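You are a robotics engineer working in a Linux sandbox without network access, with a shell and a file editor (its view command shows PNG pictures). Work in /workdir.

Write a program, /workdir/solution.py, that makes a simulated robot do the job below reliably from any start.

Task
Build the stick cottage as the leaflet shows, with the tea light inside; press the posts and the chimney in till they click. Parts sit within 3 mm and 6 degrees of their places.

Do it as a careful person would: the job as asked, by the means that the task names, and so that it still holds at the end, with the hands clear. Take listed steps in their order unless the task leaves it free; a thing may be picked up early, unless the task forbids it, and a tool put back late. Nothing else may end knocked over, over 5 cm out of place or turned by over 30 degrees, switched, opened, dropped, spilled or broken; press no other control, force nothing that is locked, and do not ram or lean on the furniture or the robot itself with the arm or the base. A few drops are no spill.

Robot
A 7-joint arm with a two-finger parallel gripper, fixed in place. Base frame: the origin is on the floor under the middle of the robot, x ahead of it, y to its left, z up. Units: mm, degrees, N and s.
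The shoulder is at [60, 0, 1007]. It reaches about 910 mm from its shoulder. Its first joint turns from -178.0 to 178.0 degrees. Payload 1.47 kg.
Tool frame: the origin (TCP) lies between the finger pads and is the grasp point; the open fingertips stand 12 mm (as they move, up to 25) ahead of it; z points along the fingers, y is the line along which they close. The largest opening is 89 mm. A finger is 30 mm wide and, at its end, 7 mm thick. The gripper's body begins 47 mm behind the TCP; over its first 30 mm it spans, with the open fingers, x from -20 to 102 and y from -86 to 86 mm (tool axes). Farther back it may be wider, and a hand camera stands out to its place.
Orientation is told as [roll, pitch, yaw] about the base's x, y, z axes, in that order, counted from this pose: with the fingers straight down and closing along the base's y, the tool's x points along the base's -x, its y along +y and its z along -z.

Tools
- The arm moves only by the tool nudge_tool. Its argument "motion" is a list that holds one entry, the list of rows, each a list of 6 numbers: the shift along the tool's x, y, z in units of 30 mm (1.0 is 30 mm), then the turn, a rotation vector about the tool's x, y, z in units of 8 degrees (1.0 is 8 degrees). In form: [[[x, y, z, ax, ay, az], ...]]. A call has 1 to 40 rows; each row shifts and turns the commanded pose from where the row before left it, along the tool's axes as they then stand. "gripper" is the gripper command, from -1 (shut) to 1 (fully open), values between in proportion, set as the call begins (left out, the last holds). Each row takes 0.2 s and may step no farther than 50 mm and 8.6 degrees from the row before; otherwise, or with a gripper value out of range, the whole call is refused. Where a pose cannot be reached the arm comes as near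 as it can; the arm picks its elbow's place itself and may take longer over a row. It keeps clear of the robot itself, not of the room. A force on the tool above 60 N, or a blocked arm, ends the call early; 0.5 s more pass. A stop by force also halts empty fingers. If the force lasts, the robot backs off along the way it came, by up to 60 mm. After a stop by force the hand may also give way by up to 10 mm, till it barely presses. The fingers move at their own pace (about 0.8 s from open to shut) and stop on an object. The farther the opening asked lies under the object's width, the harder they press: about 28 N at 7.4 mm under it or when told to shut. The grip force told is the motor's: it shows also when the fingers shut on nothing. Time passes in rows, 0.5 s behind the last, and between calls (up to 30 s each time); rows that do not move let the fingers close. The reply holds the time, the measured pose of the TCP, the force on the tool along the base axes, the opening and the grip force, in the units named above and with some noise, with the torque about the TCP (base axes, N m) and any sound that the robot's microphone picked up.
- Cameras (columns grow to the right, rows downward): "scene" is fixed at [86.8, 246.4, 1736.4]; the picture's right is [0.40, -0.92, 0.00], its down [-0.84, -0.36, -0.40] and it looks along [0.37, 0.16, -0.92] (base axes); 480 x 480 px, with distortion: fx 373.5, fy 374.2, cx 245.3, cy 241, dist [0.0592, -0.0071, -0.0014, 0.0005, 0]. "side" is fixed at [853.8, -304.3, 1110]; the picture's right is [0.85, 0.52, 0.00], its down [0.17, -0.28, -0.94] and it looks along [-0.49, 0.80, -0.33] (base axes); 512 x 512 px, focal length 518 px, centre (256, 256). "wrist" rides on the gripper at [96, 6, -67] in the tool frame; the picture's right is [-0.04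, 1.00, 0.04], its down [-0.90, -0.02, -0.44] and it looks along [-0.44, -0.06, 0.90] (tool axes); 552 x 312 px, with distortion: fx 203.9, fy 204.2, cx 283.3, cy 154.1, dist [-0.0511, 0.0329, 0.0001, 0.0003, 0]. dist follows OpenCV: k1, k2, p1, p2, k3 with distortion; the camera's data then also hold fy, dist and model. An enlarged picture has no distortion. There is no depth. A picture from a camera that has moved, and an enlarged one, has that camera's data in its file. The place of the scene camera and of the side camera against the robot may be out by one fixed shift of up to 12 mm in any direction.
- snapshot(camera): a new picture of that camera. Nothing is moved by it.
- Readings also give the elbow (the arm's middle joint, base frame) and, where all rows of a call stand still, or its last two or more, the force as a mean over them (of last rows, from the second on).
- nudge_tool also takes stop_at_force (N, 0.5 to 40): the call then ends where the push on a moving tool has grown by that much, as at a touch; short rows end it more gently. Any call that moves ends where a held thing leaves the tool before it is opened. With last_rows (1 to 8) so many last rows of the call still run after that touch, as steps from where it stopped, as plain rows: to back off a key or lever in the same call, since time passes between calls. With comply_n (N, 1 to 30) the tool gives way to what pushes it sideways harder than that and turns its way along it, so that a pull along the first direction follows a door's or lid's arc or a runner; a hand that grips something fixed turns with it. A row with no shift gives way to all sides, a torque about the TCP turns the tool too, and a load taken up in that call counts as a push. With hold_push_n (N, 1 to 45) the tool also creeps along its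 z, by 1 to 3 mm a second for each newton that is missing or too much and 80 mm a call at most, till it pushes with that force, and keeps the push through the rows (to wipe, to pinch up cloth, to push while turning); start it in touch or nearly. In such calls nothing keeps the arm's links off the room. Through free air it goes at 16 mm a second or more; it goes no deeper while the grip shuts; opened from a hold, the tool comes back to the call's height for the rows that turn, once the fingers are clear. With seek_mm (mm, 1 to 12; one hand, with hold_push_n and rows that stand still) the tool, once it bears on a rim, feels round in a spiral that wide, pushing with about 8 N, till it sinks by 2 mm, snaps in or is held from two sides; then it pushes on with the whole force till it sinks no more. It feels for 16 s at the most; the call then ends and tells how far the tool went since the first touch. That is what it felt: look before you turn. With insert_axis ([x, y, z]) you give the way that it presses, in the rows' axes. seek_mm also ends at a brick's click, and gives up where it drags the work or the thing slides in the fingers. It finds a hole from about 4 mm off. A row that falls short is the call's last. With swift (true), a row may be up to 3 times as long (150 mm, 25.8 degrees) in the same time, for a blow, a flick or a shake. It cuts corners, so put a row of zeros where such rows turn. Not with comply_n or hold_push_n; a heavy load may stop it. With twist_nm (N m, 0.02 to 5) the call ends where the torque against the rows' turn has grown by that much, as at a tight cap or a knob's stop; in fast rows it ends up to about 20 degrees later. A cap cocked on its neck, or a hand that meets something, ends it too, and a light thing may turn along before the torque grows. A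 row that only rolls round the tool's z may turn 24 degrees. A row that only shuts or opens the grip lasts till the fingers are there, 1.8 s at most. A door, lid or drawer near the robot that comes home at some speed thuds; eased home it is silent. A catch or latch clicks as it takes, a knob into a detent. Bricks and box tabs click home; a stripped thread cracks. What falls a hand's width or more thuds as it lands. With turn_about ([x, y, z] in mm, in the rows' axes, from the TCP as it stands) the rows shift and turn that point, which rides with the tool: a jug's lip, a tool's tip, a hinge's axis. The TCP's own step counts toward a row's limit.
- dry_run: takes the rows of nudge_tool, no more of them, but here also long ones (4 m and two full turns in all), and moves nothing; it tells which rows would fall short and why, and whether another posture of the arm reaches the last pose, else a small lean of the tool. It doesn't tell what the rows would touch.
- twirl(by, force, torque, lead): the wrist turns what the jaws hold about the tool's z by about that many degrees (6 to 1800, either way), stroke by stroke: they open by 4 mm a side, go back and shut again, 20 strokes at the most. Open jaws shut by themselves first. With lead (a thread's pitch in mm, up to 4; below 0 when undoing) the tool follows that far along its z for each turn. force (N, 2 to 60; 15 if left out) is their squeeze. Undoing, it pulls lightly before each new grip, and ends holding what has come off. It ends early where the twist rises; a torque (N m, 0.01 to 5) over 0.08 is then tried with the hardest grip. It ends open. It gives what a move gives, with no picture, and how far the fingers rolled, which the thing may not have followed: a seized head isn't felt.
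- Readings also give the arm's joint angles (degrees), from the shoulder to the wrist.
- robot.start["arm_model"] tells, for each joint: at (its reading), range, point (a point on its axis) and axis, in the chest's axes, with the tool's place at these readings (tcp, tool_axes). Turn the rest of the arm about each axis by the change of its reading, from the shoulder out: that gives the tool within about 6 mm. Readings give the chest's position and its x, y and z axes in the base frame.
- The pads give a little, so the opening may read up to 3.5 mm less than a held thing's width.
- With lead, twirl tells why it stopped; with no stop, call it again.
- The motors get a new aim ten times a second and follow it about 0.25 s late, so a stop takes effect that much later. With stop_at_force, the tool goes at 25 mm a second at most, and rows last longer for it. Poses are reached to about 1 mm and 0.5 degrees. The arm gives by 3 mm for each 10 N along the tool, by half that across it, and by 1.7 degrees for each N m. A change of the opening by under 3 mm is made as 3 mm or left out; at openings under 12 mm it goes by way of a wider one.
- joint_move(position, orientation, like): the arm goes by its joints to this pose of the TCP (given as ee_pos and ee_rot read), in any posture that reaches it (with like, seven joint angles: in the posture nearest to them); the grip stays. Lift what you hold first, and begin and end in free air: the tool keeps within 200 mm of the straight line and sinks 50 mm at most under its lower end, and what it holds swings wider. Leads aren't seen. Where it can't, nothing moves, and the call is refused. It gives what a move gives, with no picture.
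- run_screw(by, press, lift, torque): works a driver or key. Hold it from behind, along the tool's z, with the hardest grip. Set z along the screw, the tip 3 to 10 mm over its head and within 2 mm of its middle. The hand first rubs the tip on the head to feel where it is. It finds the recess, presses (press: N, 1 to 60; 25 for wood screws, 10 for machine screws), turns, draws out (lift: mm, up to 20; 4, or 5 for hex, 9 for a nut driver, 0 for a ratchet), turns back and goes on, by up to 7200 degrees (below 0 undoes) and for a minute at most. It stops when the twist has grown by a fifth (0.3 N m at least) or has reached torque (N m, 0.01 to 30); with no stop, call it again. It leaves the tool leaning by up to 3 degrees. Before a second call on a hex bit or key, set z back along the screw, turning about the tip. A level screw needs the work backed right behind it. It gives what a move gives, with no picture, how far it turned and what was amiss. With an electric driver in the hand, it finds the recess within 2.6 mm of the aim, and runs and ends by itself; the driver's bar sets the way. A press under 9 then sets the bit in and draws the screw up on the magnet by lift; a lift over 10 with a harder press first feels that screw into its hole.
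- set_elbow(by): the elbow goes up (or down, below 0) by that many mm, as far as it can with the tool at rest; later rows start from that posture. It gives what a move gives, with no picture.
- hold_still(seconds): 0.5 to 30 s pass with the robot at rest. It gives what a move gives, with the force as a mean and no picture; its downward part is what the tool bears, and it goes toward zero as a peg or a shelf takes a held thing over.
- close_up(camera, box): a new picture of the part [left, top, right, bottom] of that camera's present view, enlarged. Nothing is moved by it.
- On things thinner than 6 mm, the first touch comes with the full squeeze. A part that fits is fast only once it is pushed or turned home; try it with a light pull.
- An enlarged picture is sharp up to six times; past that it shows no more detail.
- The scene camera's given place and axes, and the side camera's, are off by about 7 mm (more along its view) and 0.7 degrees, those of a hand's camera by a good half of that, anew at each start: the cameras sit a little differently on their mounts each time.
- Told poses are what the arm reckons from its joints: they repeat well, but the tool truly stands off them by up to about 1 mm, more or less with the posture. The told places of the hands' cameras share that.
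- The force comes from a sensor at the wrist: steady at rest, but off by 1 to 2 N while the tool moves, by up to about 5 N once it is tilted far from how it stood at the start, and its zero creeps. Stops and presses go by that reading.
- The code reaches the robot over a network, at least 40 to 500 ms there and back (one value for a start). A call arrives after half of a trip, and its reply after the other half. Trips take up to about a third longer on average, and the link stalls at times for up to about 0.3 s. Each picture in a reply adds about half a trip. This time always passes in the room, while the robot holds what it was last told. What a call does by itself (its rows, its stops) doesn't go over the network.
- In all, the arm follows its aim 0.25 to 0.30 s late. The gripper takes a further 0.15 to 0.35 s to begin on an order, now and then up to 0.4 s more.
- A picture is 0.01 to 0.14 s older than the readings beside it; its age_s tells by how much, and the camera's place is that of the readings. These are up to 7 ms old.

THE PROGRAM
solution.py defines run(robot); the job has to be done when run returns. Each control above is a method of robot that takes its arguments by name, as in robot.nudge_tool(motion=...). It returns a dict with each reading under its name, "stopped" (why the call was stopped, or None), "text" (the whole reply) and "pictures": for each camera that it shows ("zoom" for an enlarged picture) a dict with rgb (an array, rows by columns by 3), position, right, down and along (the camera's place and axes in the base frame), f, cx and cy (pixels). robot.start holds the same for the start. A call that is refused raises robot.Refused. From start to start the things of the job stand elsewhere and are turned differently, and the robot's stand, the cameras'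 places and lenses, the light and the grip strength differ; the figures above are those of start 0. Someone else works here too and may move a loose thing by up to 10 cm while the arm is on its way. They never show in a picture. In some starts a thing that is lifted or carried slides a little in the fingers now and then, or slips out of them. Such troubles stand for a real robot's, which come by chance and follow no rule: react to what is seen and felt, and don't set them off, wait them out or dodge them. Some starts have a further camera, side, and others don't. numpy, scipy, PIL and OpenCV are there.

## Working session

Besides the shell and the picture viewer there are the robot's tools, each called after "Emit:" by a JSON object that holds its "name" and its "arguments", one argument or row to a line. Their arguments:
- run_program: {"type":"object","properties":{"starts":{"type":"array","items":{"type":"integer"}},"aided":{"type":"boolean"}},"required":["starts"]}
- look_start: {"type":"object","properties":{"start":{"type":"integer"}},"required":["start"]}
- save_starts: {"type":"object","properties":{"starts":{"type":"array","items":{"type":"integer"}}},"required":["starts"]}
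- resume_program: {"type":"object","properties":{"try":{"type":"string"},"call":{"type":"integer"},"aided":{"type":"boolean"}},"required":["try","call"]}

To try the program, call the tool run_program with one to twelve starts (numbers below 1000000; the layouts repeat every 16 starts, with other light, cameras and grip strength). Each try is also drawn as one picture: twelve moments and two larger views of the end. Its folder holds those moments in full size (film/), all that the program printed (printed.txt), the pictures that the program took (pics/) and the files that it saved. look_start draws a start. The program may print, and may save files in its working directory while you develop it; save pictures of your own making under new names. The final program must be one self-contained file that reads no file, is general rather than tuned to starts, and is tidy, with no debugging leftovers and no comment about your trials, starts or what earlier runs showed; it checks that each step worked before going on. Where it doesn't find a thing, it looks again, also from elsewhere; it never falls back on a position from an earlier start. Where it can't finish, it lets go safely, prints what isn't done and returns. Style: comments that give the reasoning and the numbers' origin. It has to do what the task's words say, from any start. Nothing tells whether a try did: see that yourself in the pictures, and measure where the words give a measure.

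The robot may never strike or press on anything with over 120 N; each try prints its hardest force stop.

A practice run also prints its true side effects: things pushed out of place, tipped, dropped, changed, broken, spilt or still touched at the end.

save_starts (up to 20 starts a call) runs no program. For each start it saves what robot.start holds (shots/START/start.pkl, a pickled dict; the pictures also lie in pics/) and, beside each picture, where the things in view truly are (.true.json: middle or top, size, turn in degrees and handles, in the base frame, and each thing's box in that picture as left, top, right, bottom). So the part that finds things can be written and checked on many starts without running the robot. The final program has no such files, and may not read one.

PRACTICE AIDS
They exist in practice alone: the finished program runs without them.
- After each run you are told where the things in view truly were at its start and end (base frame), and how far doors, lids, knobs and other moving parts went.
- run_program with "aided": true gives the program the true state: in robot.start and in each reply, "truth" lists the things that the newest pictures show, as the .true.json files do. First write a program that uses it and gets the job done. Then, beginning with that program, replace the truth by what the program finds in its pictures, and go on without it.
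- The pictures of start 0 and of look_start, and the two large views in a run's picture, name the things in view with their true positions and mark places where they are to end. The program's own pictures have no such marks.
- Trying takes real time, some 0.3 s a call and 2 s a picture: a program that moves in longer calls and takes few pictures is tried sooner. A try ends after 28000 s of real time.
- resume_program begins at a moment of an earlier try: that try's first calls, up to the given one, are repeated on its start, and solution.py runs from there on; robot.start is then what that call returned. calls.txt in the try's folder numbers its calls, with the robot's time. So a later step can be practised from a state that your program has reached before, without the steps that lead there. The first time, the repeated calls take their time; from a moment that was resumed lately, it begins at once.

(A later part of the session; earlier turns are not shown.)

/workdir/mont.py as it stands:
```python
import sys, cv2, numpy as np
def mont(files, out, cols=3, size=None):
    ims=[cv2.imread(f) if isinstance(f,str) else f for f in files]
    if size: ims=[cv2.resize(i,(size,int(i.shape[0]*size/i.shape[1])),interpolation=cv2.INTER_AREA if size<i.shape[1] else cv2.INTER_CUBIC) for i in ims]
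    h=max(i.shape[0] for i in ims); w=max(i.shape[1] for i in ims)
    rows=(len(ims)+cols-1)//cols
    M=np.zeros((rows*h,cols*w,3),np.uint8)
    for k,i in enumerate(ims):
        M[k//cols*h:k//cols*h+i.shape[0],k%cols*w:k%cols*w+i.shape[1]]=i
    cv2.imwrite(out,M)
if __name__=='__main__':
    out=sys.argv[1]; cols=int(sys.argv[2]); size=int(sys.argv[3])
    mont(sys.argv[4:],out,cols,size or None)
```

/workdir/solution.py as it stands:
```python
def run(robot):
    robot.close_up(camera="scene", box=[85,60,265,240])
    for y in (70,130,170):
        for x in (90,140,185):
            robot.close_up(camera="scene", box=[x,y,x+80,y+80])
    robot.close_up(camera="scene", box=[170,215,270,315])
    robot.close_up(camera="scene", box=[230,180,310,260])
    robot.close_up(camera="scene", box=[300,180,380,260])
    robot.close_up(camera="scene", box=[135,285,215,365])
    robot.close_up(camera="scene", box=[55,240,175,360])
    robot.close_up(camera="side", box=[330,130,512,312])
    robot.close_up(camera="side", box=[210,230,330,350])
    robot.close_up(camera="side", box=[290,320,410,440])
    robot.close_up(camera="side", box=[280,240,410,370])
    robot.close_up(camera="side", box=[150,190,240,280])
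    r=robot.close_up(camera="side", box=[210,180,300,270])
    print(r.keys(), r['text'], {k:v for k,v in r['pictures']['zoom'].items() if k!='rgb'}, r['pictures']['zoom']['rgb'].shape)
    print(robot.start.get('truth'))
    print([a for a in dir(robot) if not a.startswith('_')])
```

View /workdir/v/a.png

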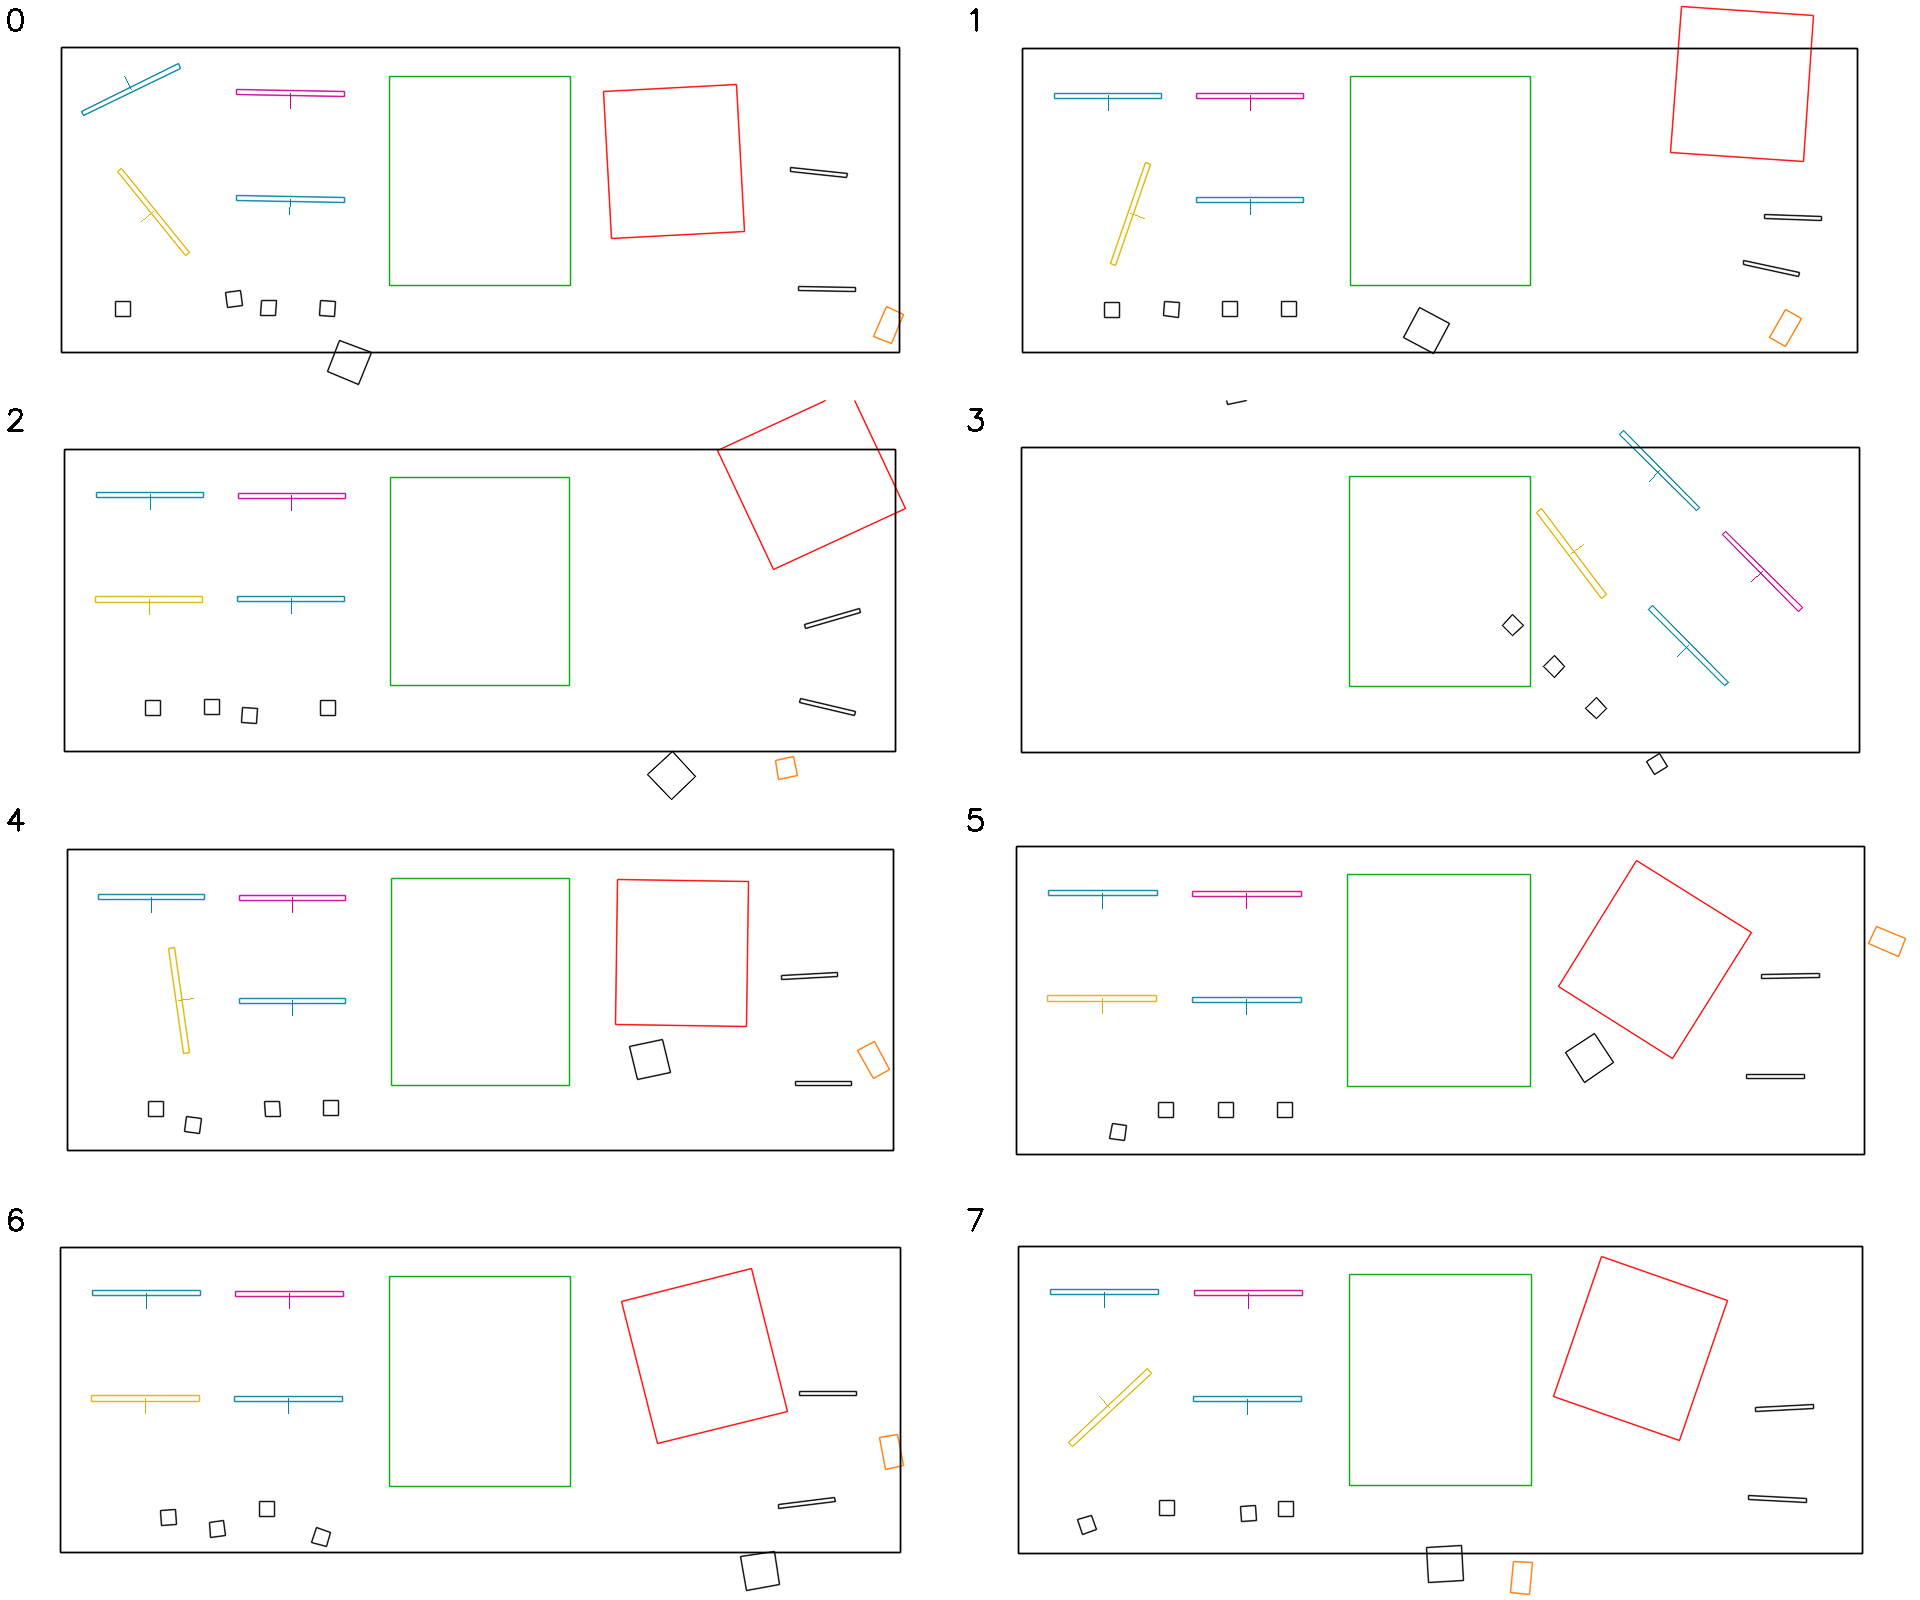

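View /workdir/v/b.png

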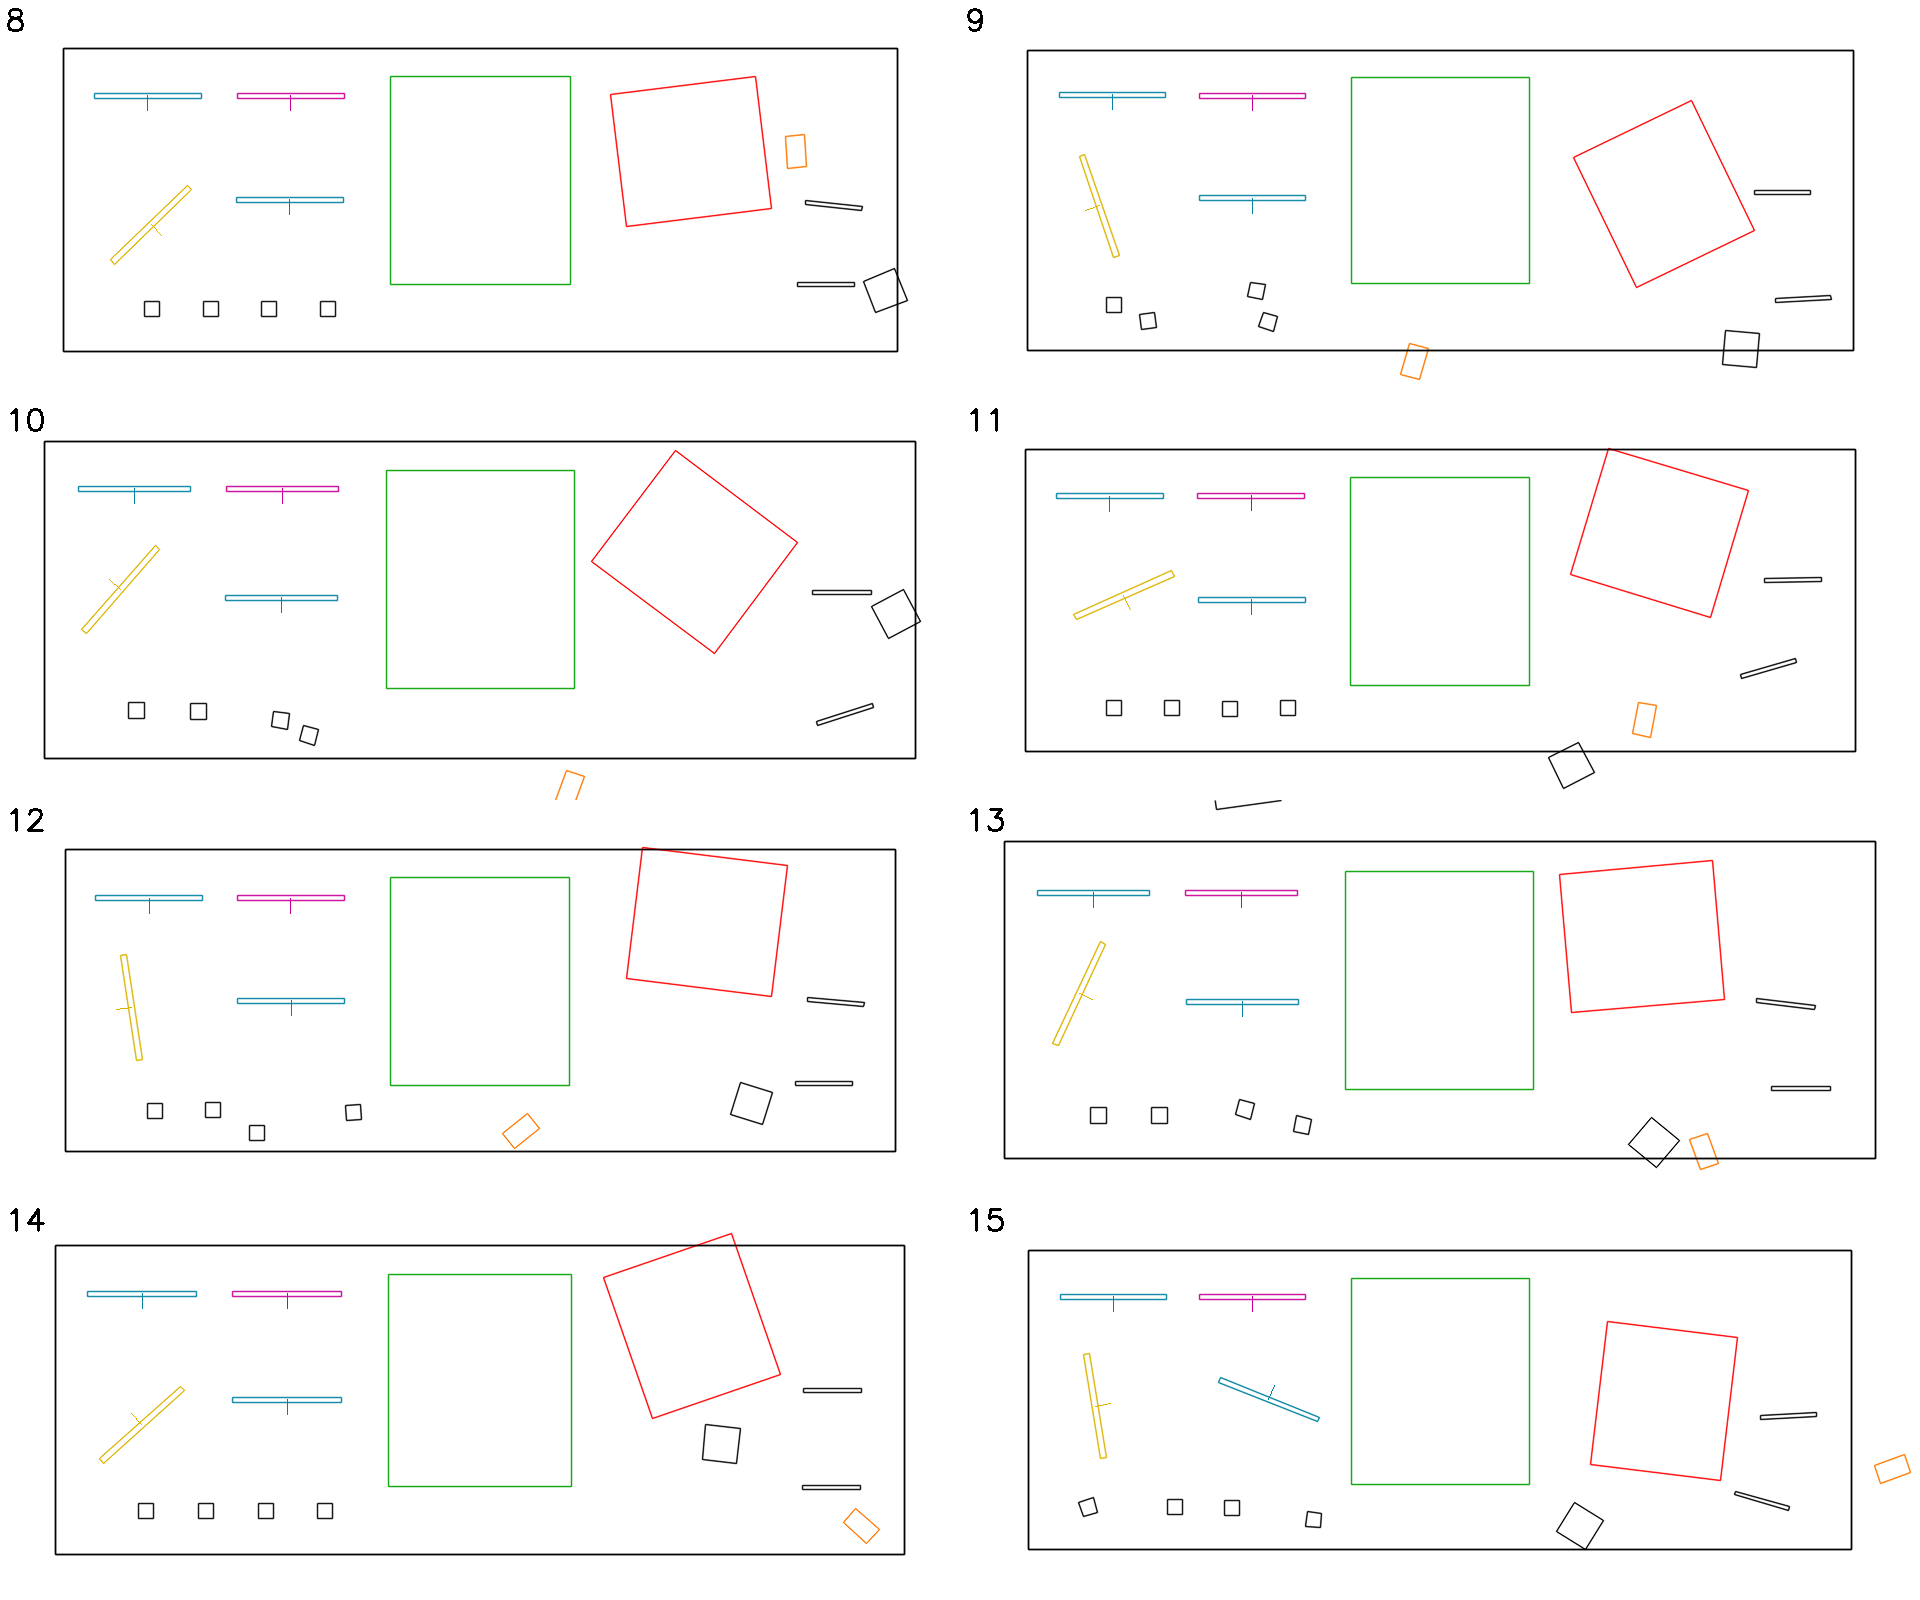

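```bash
cd /workdir; mkdir -p dev; cat > dev/base0.py <<'E'
import numpy as np, cv2, time, pickle
from scipy.spatial.transform import Rotation as Rot
R0=np.diag([-1.,1,-1])
def rz(d): return Rot.from_euler('z',d,degrees=True).as_matrix()
def ry(d): return Rot.from_euler('y',d,degrees=True).as_matrix()
def rx(d): return Rot.from_euler('x',d,degrees=True).as_matrix()
class Arm:
    def __init__(s,robot):
        s.r=robot; s.take(robot.start); s.cp,s.cR=s.p.copy(),s.R.copy(); s.log=[]
    def take(s,r):
        s.last=r
        s.p=np.array(r['ee_pos'],float); s.R=Rot.from_euler('xyz',r['ee_rot'],degrees=True).as_matrix()@R0
        s.f=np.array(r['wrist_force']); s.w=r['width']
        return r
    def move(s,p,R=None,step=35,astep=8,still=1,fromcmd=False,**kw):
        p=np.array(p,float)
        p0,Ra=(s.cp,s.cR) if fromcmd else (s.p,s.R)
        if R is None: R=s.cR
        rv=Rot.from_matrix(Ra.T@R).as_rotvec(degrees=True)
        n=int(max(1,np.ceil(np.linalg.norm(p-p0)/step),np.ceil(np.linalg.norm(rv)/astep)))
        rows=[];Rc=Ra.copy()
        for i in range(n):
            rows.append([*(Rc.T@(p-p0)/n/30),*(rv/n/8)]); Rc=Rc@Rot.from_rotvec(rv/n,degrees=True).as_matrix()
        rows+=[[0]*6]*still
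        t=time.time()
        r=s.take(s.r.nudge_tool(motion=[[[float(x) for x in q] for q in rows]],**kw))
        s.cp,s.cR=p,R
        print('mv n',len(rows),'t',r['time_s'],'real %.1f'%(time.time()-t),'p',s.p,'err',(s.p-p).round(1),Rot.from_matrix(s.R@R.T).as_rotvec(degrees=True).round(2),'F',r['wrist_force'],'w',r['width'],r['gripper_force'],r['stopped'] or '',r.get('sound',''))
        return r
    def shot(s,name,cam='wrist',box=None):
        t=time.time()
        r=s.r.snapshot(camera=cam) if box is None else s.r.close_up(camera=cam,box=[int(round(b)) for b in box])
        pic=r['pictures'][cam if box is None else 'zoom']
        s.log.append(dict(name=name,cam=cam,box=box,pic=dict(pic),p=s.p,R=s.R,w=s.w,q=s.last['joint angles'],truth=r.get('truth')))
        return pic
    def save(s): pickle.dump(s.log,open('log.pkl','wb'))
    def zoom(s,name,P,z,cam='wrist'):
        c=dict(s.r.start['pictures'][cam]); H,W=c['rgb'].shape[:2]
        A=np.array([c['right'],c['down'],c['along']]).T; o=np.array(c['position'])
        if cam=='wrist':
            Rs=Rot.from_euler('xyz',s.r.start['ee_rot'],degrees=True).as_matrix()@R0
            A=s.R@Rs.T@A; o=s.p+s.R@Rs.T@(o-s.r.start['ee_pos'])
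        q=(np.array(P)-o)@A; u=c['cx']+c['f']*q[0]/q[2]; v=c['cy']+c['f']*q[1]/q[2]
        w,h=W/z/2,H/z/2
        u=np.clip(u,w,W-w); v=np.clip(v,h,H-h)
        return s.shot(name,cam,[u-w,v-h,u+w,v+h])
def hand(camaz,tilt=0):
    "camera side of the hand toward azimuth camaz; tilt>0 raises the camera side"
    return rz(camaz+180)@R0@ry(tilt)
E
cat > dev/e1.py <<'E'
def run(robot):
    a=Arm(robot)
    G=np.array([419,492,753.]); yaw=-37
    r=a.move([250,450,1000],hand(yaw+90+60))
    print(r['text']); print(r.keys(), r['pictures'].keys())
    a.move(G+[0,0,150],hand(yaw+90)); print(a.last['joint angles'])
    a.move(G+[0,0,150],hand(yaw+90))
    a.move(G+[0,0,150],hand(yaw+90),still=3)
    t=time.time(); a.shot('base'); print('snap',time.time()-t)
    for box in ([0,0,552,312],[138,78,414,234],[120,0,432,312],[200,100,300,200],[200,100,230,130],[200,50,260,250],[-50,-20,150,100]):
        try:
            t=time.time(); p=a.shot('z','wrist',box); print(box,p['rgb'].shape,{k:v for k,v in p.items() if k!='rgb'},time.time()-t)
        except Exception as e: print(box,e)
    for g in (1,0,-0.4,-0.7,-1):
        a.move(a.cp,gripper=g,still=4,fromcmd=True); a.shot('g%s'%g); a.zoom('sideg%s'%g,a.p+[0,0,60],3,'side')
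    a.move(a.cp,hand(28),gripper=-0.4); a.zoom('side',a.p+[0,0,80],2.5,'side'); a.zoom('side',a.p+[0,0,20],6,'side')
    a.move(a.cp,hand(118),gripper=-0.4); a.zoom('side',a.p+[0,0,80],2.5,'side'); a.zoom('side',a.p+[0,0,20],6,'side')
    a.move(a.cp,hand(118),gripper=1,still=4); a.zoom('side',a.p+[0,0,20],5,'side')
    a.move(a.cp,hand(118),gripper=-1,still=4); a.zoom('side',a.p+[0,0,20],5,'side')
    print(robot.dry_run(motion=[[[0,0,0,0,0,-10],[0,0,0,0,0,-10],[0,0,0,0,8,0]]]))
    print(robot.hold_still(seconds=0.5)['text'])
    a.save()
E
cat dev/base0.py dev/e1.py > solution.py
```

```text
(no output)
```

Emit:
{"name": "run_program", "arguments": {
  "starts": [0],
  "aided": true
}}

```text
start 0: the program ran to its end; ended at 46 s after 39 calls; force stops 0; side effects: none; picture: runs/004_start0/film.png
truly, at the start (base frame, mm): plain wall panel middle [321.0, 676.0, 776.0], turned -38.0 degrees; window panel middle [196.0, 775.0, 776.0], turned 169.0 degrees; window panel middle [257.0, 592.0, 776.0], turned -38.0 degrees; door panel middle [140.0, 664.0, 776.0], turned -88.0 degrees; battery tea light middle [206.0, 426.0, 752.0], turned -59.0 degrees; stick roof middle [586.0, 391.0, 772.0], turned 56.0 degrees; picket fence middle [631.0, 197.0, 760.0], turned 142.0 degrees; picket fence middle [695.0, 295.0, 760.0], turned 137.0 degrees; grooved post middle [221.0, 482.0, 790.0], turned -129.0 degrees; grooved post middle [174.0, 518.0, 790.0], turned 142.0 degrees; grooved post middle [152.0, 546.0, 788.0], turned 151.0 degrees; grooved post middle [57.0, 605.0, 788.0], turned 143.0 degrees; chimney middle [659.0, 131.0, 746.0], turned -150.0 degrees
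truly, at the end (base frame, mm): plain wall panel middle [321.0, 676.0, 776.0], turned -38.0 degrees; window panel middle [196.0, 775.0, 776.0], turned 169.0 degrees; window panel middle [257.0, 592.0, 776.0], turned -38.0 degrees; door panel middle [140.0, 664.0, 776.0], turned -88.0 degrees; battery tea light middle [206.0, 426.0, 752.0], turned -59.0 degrees; stick roof middle [586.0, 391.0, 772.0], turned 56.0 degrees; picket fence middle [631.0, 197.0, 760.0], turned 142.0 degrees; picket fence middle [695.0, 295.0, 760.0], turned 137.0 degrees; grooved post middle [221.0, 482.0, 790.0], turned -129.0 degrees; grooved post middle [174.0, 518.0, 790.0], turned 142.0 degrees; grooved post middle [152.0, 546.0, 788.0], turned 151.0 degrees; grooved post middle [57.0, 605.0, 788.0], turned 143.0 degrees; chimney middle [659.0, 131.0, 746.0], turned -150.0 degrees; garden baseboard middle [420.0, 492.0, 746.0], turned -38.0 degrees; cottage kit board middle [408.0, 477.0, 743.0], turned -38.0 degrees; leaflet middle [647.0, 689.0, 859.0], turned -32.0 degrees
6.0, 775.0, 776.0], 'size': [108.0, 5.0, 75.0], 'yaw': 169.0, 'tilt': 3, 'foot_top_z': [738.0, 814.0]}, {'name': 'window panel', 'centre': [257.0, 592.0, 776.0], 'size': [108.0, 5.0, 75.0], 'yaw': -38.0, 'tilt': 0, 'foot_top_z': [738.0, 814.0]}, {'name': 'door panel', 'centre': [140.0, 664.0, 776.0], 'size': [108.0, 6.0, 75.0], 'yaw': -88.0, 'tilt': 0, 'foot_top_z': [738.0, 814.0]}, {'name': 'battery tea light', 'centre': [206.0, 426.0, 752.0], 'size': [34.0, 34.0, 35.0], 'yaw': -59.0, 'tilt': 26, 'foot_top_z': [727.0, 778.0]}, {'name': 'stick roof', 'centre': [586.0, 391.0, 772.0], 'size': [147.0, 133.0, 68.0], 'yaw': 56.0, 'tilt': 0, 'foot_top_z': [738.0, 806.0]}, {'name': 'picket fence', 'centre': [631.0, 197.0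, 760.0], 'size': [57.0, 4.0, 45.0], 'yaw': 142.0, 'tilt': 0, 'foot_top_z': [738.0, 783.0]}, {'name': 'picket fence', 'centre': [695.0, 295.0, 760.0], 'size': [57.0, 4.0, 45.0], 'yaw': 137.0, 'tilt': 0, 'foot_top_z': [738.0, 783.0]}, {'name': 'grooved post', 'centre': [221.0, 482.0, 790.0], 'size': [15.0, 15.0, 99.0], 'yaw': -129.0, 'tilt': 0, 'foot_top_z': [740.0, 839.0]}, {'name': 'grooved post', 'centre': [174.0, 518.0, 790.0], 'size': [15.0, 15.0, 99.0], 'yaw': 142.0, 'tilt': 0, 'foot_top_z': [740.0, 839.0]}, {'name': 'grooved post', 'centre': [152.0, 546.0, 788.0], 'size': [15.0, 15.0, 99.0], 'yaw': 151.0, 'tilt': 0, 'foot_top_z': [738.0, 837.0]}, {'name': 'grooved post', 'centre': [57.0, 605.0, 788.0], 'size': [15.0, 15.0, 99.0], 'yaw': 143.0, 'tilt': 0, 'foot_top_z': [738.0, 837.0]}, {'name': 'chimney', 'centre': [659.0, 131.0, 746.0], 'size': [19.0, 19.0, 32.0], 'yaw': -150.0, 'tilt': 90, 'foot_top_z': [735.0, 756.0]}, {'name': 'garden baseboard', 'centre': [420.0, 492.0, 746.0], 'size': [181.0, 209.0, 15.0], 'yaw': -38.0, 'tilt': 0, 'foot_top_z': [738.0, 753.0]}, {'name': 'cottage kit board', 'centre': [408.0, 477.0, 743.0], 'size': [838.0, 305.0, 28.0], 'yaw': -38.0, 'tilt': 0, 'foot_top_z': [730.0, 757.0]}, {'name': 'leaflet', 'centre': [647.0, 689.0, 859.0], 'size': [410.0, 188.0, 259.0], 'yaw': -32.0, 'tilt': 0, 'foot_top_z': [730.0, 989.0]}], 'pictures': {}}
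time_s: 46.1
ee_pos: [418.9, 492.8, 903.7]
ee_rot: [-0.1, -0.1, -62.0]
wrist_force: [0.0, -0.2, -0.1]
mean force: [-0.11, -0.18, -0.01]
ft_torque: [0.02, 0.0, 0.0]
width: 0.0
gripper_force: 21.5
joint angles: [60.5, 30.5, -8.5, 86.1, 4.7, 63.9, -66.9]
elbow: [162.1, 164.9, 1233.1]
chest position: [0.0, -0.0, 1007.1]
chest axes: [[1.0, 0.0, 0.0], [0.0, 1.0, 0.0], [0.0, 0.0, 1.0]]
```

```bash
cd /workdir; ls runs/*/ | tail -12
```

```text
pics
printed.txt
solution.py

runs/004_start0/:
calls.txt
film
film.png
log.pkl
pics
printed.txt
solution.py
```

```bash
cd /workdir; cut -c1-420 runs/004_start0/printed.txt | head -48; python3 -c "
import pickle,cv2
from mont import mont
L=pickle.load(open('runs/004_start0/log.pkl','rb'))
mont([l['pic']['rgb'][...,::-1] for l in L if l['cam']=='wrist'][:12],'v/a.png',3)
mont([l['pic']['rgb'][...,::-1] for l in L if l['name']=='side'],'v/b.png',3)
"
```

```text
mv n 10 t 2.8 real 1.5 p [250.  449.7 999.8] err [ 0.  -0.3 -0.2] [-0.05 -0.13  0.  ] F [0.3, -0.2, 0.0] w 89.0 0.0  
time_s: 2.8
ee_pos: [250.0, 449.7, 999.8]
ee_rot: [0.1, -0.1, -67.0]
wrist_force: [0.3, -0.2, 0.0]
ft_torque: [0.02, 0.04, 0.0]
width: 89.0
gripper_force: 0.0
joint angles: [74.4, 2.4, -7.4, 108.7, 0.2, 68.9, -46.0]
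elbow: [84.1, 60.0, 1298.0]
joints allow a turn about the tool's z of: [220.0, -120.0]
chest position: [0.0, -0.0, 1007.1]
chest axes: [[1.0, 0.0, 0.0], [0.0, 1.0, 0.0], [0.0, 0.0, 1.0]]
dict_keys(['stopped', 'text', 'time_s', 'ee_pos', 'ee_rot', 'wrist_force', 'ft_torque', 'width', 'gripper_force', 'joint angles', 'elbow', "joints allow a turn about the tool's z of", 'chest position', 'chest axes', 'truth', 'pictures']) dict_keys([])
mv n 9 t 5.6 real 1.5 p [418.7 491.7 902.4] err [-0.3 -0.3 -0.6] [-0.26  0.32 -0.  ] F [-0.3, 0.1, -0.2] w 89.0 0.0  
[67.9, 31.5, -18.3, 86.1, 10.6, 64.5, -5.5]
mv n 2 t 6.9 real 0.9 p [419.3 492.8 903.6] err [0.3 0.8 0.6] [ 0.02 -0.14  0.1 ] F [-0.1, -0.6, 0.1] w 89.0 0.1  
mv n 4 t 8.6 real 0.8 p [419.  491.6 902.6] err [ 0.  -0.4 -0.4] [ 0.02 -0.14  0.1 ] F [0.0, -0.3, -0.2] w 89.0 0.0  
snap 0.6889493465423584
[0, 0, 552, 312] (315, 552, 3) {'position': array([480.6, 563.7, 969.7]), 'right': array([ 0.7741, -0.6318, -0.0383]), 'down': array([-0.5546, -0.7062,  0.4401]), 'along': array([-0.3051, -0.3195, -0.8971]), 'f': 201.9, 'cx': 281.9, 'cy': 155.2, 'age_s': 0.041} 0.651543140411377
[138, 78, 414, 234] (315, 552, 3) {'position': array([480.5, 563.7, 969.7]), 'right': array([ 0.7741, -0.6318, -0.0383]), 'down': array([-0.5546, -0.7062,  0.4401]), 'along': array([-0.3051, -0.3195, -0.8971]), 'f': 400.0, 'cx': 290.7, 'cy': 153.4, 'age_s': 0.042} 0.6037991046905518
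[120, 0, 432, 312] (315, 552, 3) {'position': array([480.5, 563.7, 969.7]), 'right': array([ 0.7741, -0.6318, -0.0383]), 'down': array([-0.5546, -0.7062,  0.4401]), 'along': array([-0.3051, -0.3195, -0.8971]), 'f': 201.9, 'cx': 281.9, 'cy': 155.2, 'age_s': 0.043} 0.5811192989349365
[200, 100, 300, 200] (315, 552, 3) {'position': array([480.5, 563.8, 969.7]), 'right': array([ 0.7742, -0.6318, -0.0383]), 'down': array([-0.5546, -0.7062,  0.4401]), 'along': array([-0.3051, -0.3195, -0.8971]), 'f': 635.6, 'cx': 381.0, 'cy': 170.2, 'age_s': 0.044} 0.6490380764007568
[200, 100, 230, 130] (315, 552, 3) {'position': array([480.5, 563.8, 969.7]), 'right': array([ 0.7742, -0.6318, -0.0383]), 'down': array([-0.5546, -0.7062,  0.4401]), 'along': array([-0.3051, -0.3195, -0.8971]), 'f': 2105.3, 'cx': 987.0, 'cy': 563.9, 'age_s': 0.028} 0.5869917869567871
[200, 50, 260, 250] (315, 552, 3) {'position': array([480.5, 563.8, 969.7]), 'right': array([ 0.7742, -0.6318, -0.0383]), 'down': array([-0.5546, -0.7062,  0.4401]), 'along': array([-0.3051, -0.3195, -0.8971]), 'f': 316.0, 'cx': 359.6, 'cy': 163.7, 'age_s': 0.028} 0.6352646350860596
[-50, -20, 150, 100] -50 is not a number from 0 to 552
mv n 5 t 15.2 real 1.3 p [418.9 491.5 902.6] err [-0.1 -0.5 -0.4] [ 0.02 -0.14  0.1 ] F [0.2, -0.4, -0.3] w 89.0 0.2  
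mv n 5 t 19.1 real 1.5 p [418.6 491.9 902.6] err [-0.4 -0.1 -0.4] [ 0.22 -0.04  0.1 ] F [0.0, -0.3, -0.1] w 44.2 0.0  
mv n 5 t 22.6 real 1.3 p [418.6 491.9 902.6] err [-0.4 -0.1 -0.4] [ 0.22 -0.04  0.1 ] F [0.3, -0.2, 0.0] w 27.2 0.1  
mv n 5 t 26.4 real 1.3 p [418.6 491.9 902.6] err [-0.4 -0.1 -0.4] [ 0.22 -0.04  0.2 ] F [0.0, -0.1, 0.0] w 13.1 0.1  
mv n 5 t 30.0 real 1.3 p [418.6 491.9 902.6] err [-0.4 -0.1 -0.4] [ 0.22 -0.04  0.2 ] F [0.2, -0.3, 0.1] w 0.0 21.5  
mv n 5 t 33.0 real 1.2 p [419.2 492.4 903.6] err [0.2 0.4 0.6] [ 0.27 -0.08 -0.3 ] F [-0.2, 0.0, -0.1] w 26.9 0.1  
mv n 13 t 37.9 real 1.9 p [418.9 491.6 903.4] err [-0.1 -0.4  0.4] [-0.22 -0.01 -0.1 ] F [-0.2, -0.4, 0.1] w 26.9 0.0  
mv n 5 t 41.1 real 1.1 p [419.4 491.7 902.4] err [ 0.4 -0.3 -0.6] [-0.14  0.04 -0.  ] F [0.1, -0.2, 0.0] w 89.0 0.0  
mv n 5 t 43.7 real 1.1 p [418.9 492.8 903.7] err [-0.1  0.8  0.7] [-0.14  0.04 -0.  ] F [-0.1, 0.0, 0.0] w 0.0 20.9  
{'stopped': None, 'text': 'would fall short: row 2, 3 (row 2: joint 7 at its end (1 is at the shoulder); short by 1.0 mm and 13.0 degrees; no clear posture reaches the last pose from here)', 'would fall short': 'row 2, 3 (row 2: joint 7 at its end (1 is at the shoulder); short by 1.0 mm and 13.0 degrees; no clear posture reaches the last pose from here)', 'truth': [{'name': 'plain wall panel', 'centre': [321.0, 676.0
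time_s: 46.1
ee_pos: [418.9, 492.8, 903.7]
ee_rot: [-0.1, -0.1, -62.0]
wrist_force: [0.0, -0.2, -0.1]
mean force: [-0.11, -0.18, -0.01]
ft_torque: [0.02, 0.0, 0.0]
width: 0.0
gripper_force: 21.5
joint angles: [60.5, 30.5, -8.5, 86.1, 4.7, 63.9, -66.9]
elbow: [162.1, 164.9, 1233.1]
chest position: [0.0, -0.0, 1007.1]
chest axes: [[1.0, 0.0, 0.0], [0.0, 1.0, 0.0], [0.0, 0.0, 1.0]]
```

View /workdir/v/a.png

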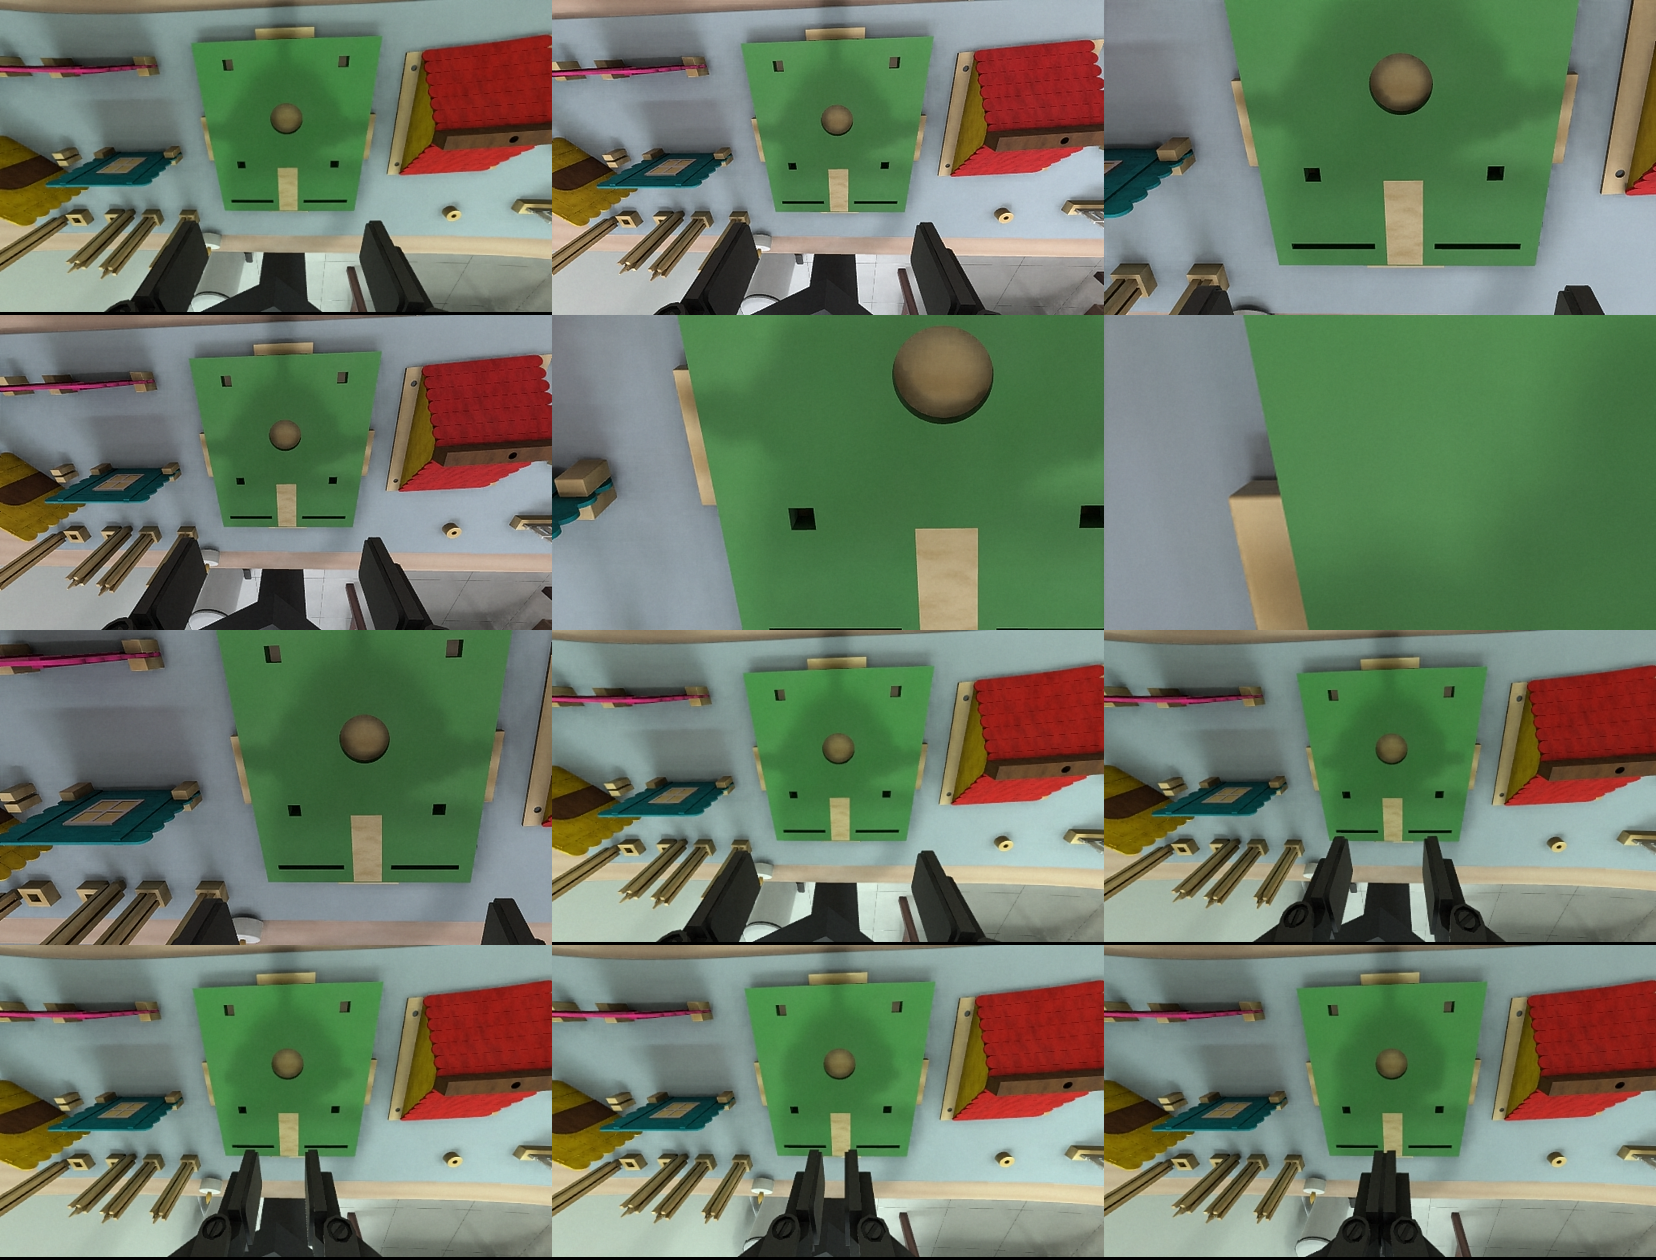

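View /workdir/v/b.png

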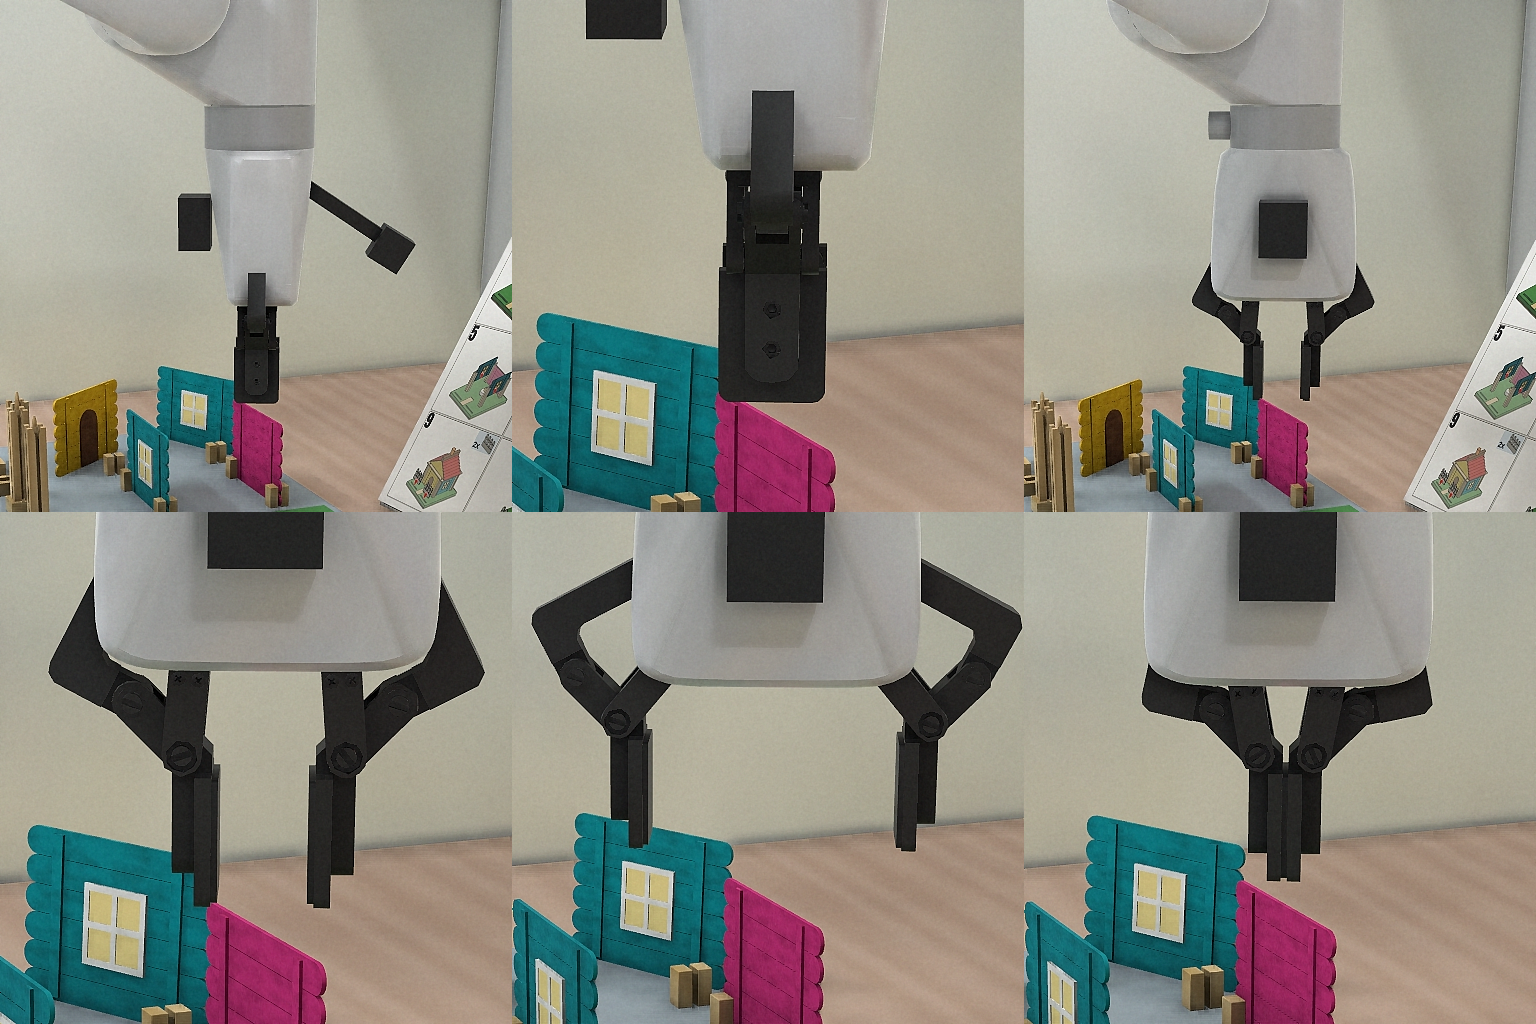

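```bash
cd /workdir; python3 - <<'E'
s=open('dev/base0.py').read()
s=s.replace("R0=np.diag","_LOG=open('log.txt','w')\ndef print(*a):\n    _LOG.write(' '.join(str(x) for x in a)+'\\n'); _LOG.flush()\nR0=np.diag")
s+='''
def view(a,P,az,elev,dist,tilt=0,camaz=None):
    "put the wrist camera at azimuth az, elevation elev and distance dist from P"
    R=hand(az if camaz is None else camaz,tilt); e=np.radians(elev); z=np.radians(az)
    C=np.array(P)+dist*np.array([np.cos(e)*np.cos(z),np.cos(e)*np.sin(z),np.sin(e)])
    p=C-R@np.array([95,6,-67.])
    if np.linalg.norm(p[:2]-a.cp[:2])>5 and min(p[2],a.cp[2])<880:
        a.move([*a.cp[:2],max(900,a.cp[2])],fromcmd=True,still=0); a.move([*p[:2],max(900,p[2])],R,fromcmd=True,still=0)
    a.move(p,R,fromcmd=True,still=2)
'''
open('dev/base0.py','w').write(s)
E
cat > dev/e2.py <<'E'
def run(robot):
    a=Arm(robot)
    G=np.array([419.5,492,753.]); Y=-37.5
    a.move([250,450,1000],hand(150),fromcmd=True)
    for k,(az,el,d,t) in enumerate([(170,65,240,0),(142.5,62,200,0),(52.5,65,330,0),(52.5,85,250,20),(52.5,45,260,-15),(-37.5,62,200,0),(-80,65,240,0)]):
        view(a,G,az,el,d,t); a.zoom('cal',G,d/190); print(a.last['joint angles'])
    view(a,G,52.5,62,200)
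    for g in (1,0.5,0,-0.4,-0.7,-1):
        a.move(a.cp,gripper=g,still=4,fromcmd=True); a.zoom('finger',a.p+a.R@[0,0,15],2)
    for ax in range(3):
        for i in range(8):
            a.move(a.cp+np.eye(3)[ax]*0.2,fromcmd=True,still=1); print(a.last['joint angles'])
    B=rz(Y)
    for nm,loc in (('hole',[56,80,0]),('slot',[50,-88,0]),('recess',[0,22,0])):
        P=G+B@loc; view(a,P,52.5,88,130); a.zoom(nm,P,6 if nm=='hole' else 3.5)
    P=G+B@[56,80,0]; view(a,P,30,55,140); a.zoom('hole',P,6)
    P=[221,482,830]
    view(a,P,52.5,89,140); a.zoom('post',P,6)
    view(a,P,-37.5,45,150); a.zoom('post',P,6); a.zoom('post',[221,482,790],2.5); a.zoom('post',[221,482,750],6)
    P=[57,605,790]
    view(a,P,120,60,230); a.shot('wide',box=[0,0,552,312])
    view(a,P,232.5,30,170,-15); a.zoom('post2',P,2.3);a.zoom('post2',[57,605,750],6);a.zoom('post2',[57,605,825],6)
    view(a,[140,664,776],182,50,250); a.zoom('door',[140,664,776],3.5)
    view(a,[140,664,776],90,85,220); a.zoom('door',[140,664,776],2)
    view(a,[140,664,776],2,50,250); a.zoom('door',[140,664,776],3.5)
    view(a,[321,676,776],52.5,89,200); a.zoom('plain',[321,676,814],3)
    view(a,[257,592,776],52.5,50,220); a.zoom('window',[257,592,776],3)
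    view(a,[586,391,772],52.5,89,220); a.zoom('roof',[586,391,772],1.8); a.zoom('roof',[586,391,806],6)
    view(a,[586,391,772],146,45,230); a.zoom('roof',[586,391,772],2)
    view(a,[586,391,772],56,50,230); a.zoom('roof',[586,391,772],2)
    view(a,[695,295,760],47,40,230); a.zoom('fence',[695,295,760],5)
    view(a,[695,295,760],47,89,180); a.zoom('fence',[695,295,760],4)
    view(a,[659,131,746],20,89,150); a.zoom('chim',[659,131,746],5)
    view(a,[659,131,746],-60,45,170); a.zoom('chim',[659,131,746],6)
    view(a,[500,300,746],20,70,400); a.shot('wide',box=[0,0,552,312])
    view(a,[206,426,752],-30,45,190); a.zoom('tea',[206,426,752],5)
    view(a,[206,426,752],60,85,230); a.zoom('tea',[206,426,752],6)
    view(a,G,52.5,70,480); a.shot('wide',box=[0,0,552,312])
    a.save()
E
python3 -c "
exec(open('dev/base0.py').read().replace('def print','def _p'))
print(hand(0,20).round(2))"; rm -f log.txt;  cat dev/base0.py dev/e2.py > solution.py
```

```text
[[ 0.94 -0.    0.34]
 [-0.   -1.   -0.  ]
 [ 0.34  0.   -0.94]]
```

```bash
cd /workdir; sed -i 's/view(a,P,232.5,30,170,-15); a.zoom(.post2.,P,2.3)/view(a,P,232.5,30,230,-28); a.zoom("post2",P,3)/; s/^    B=rz(Y)/    B=rz(Y); a.move(a.cp,gripper=1,still=4,fromcmd=True)/' dev/e2.py; cat dev/base0.py dev/e2.py > solution.py
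```

```text
(no output)
```

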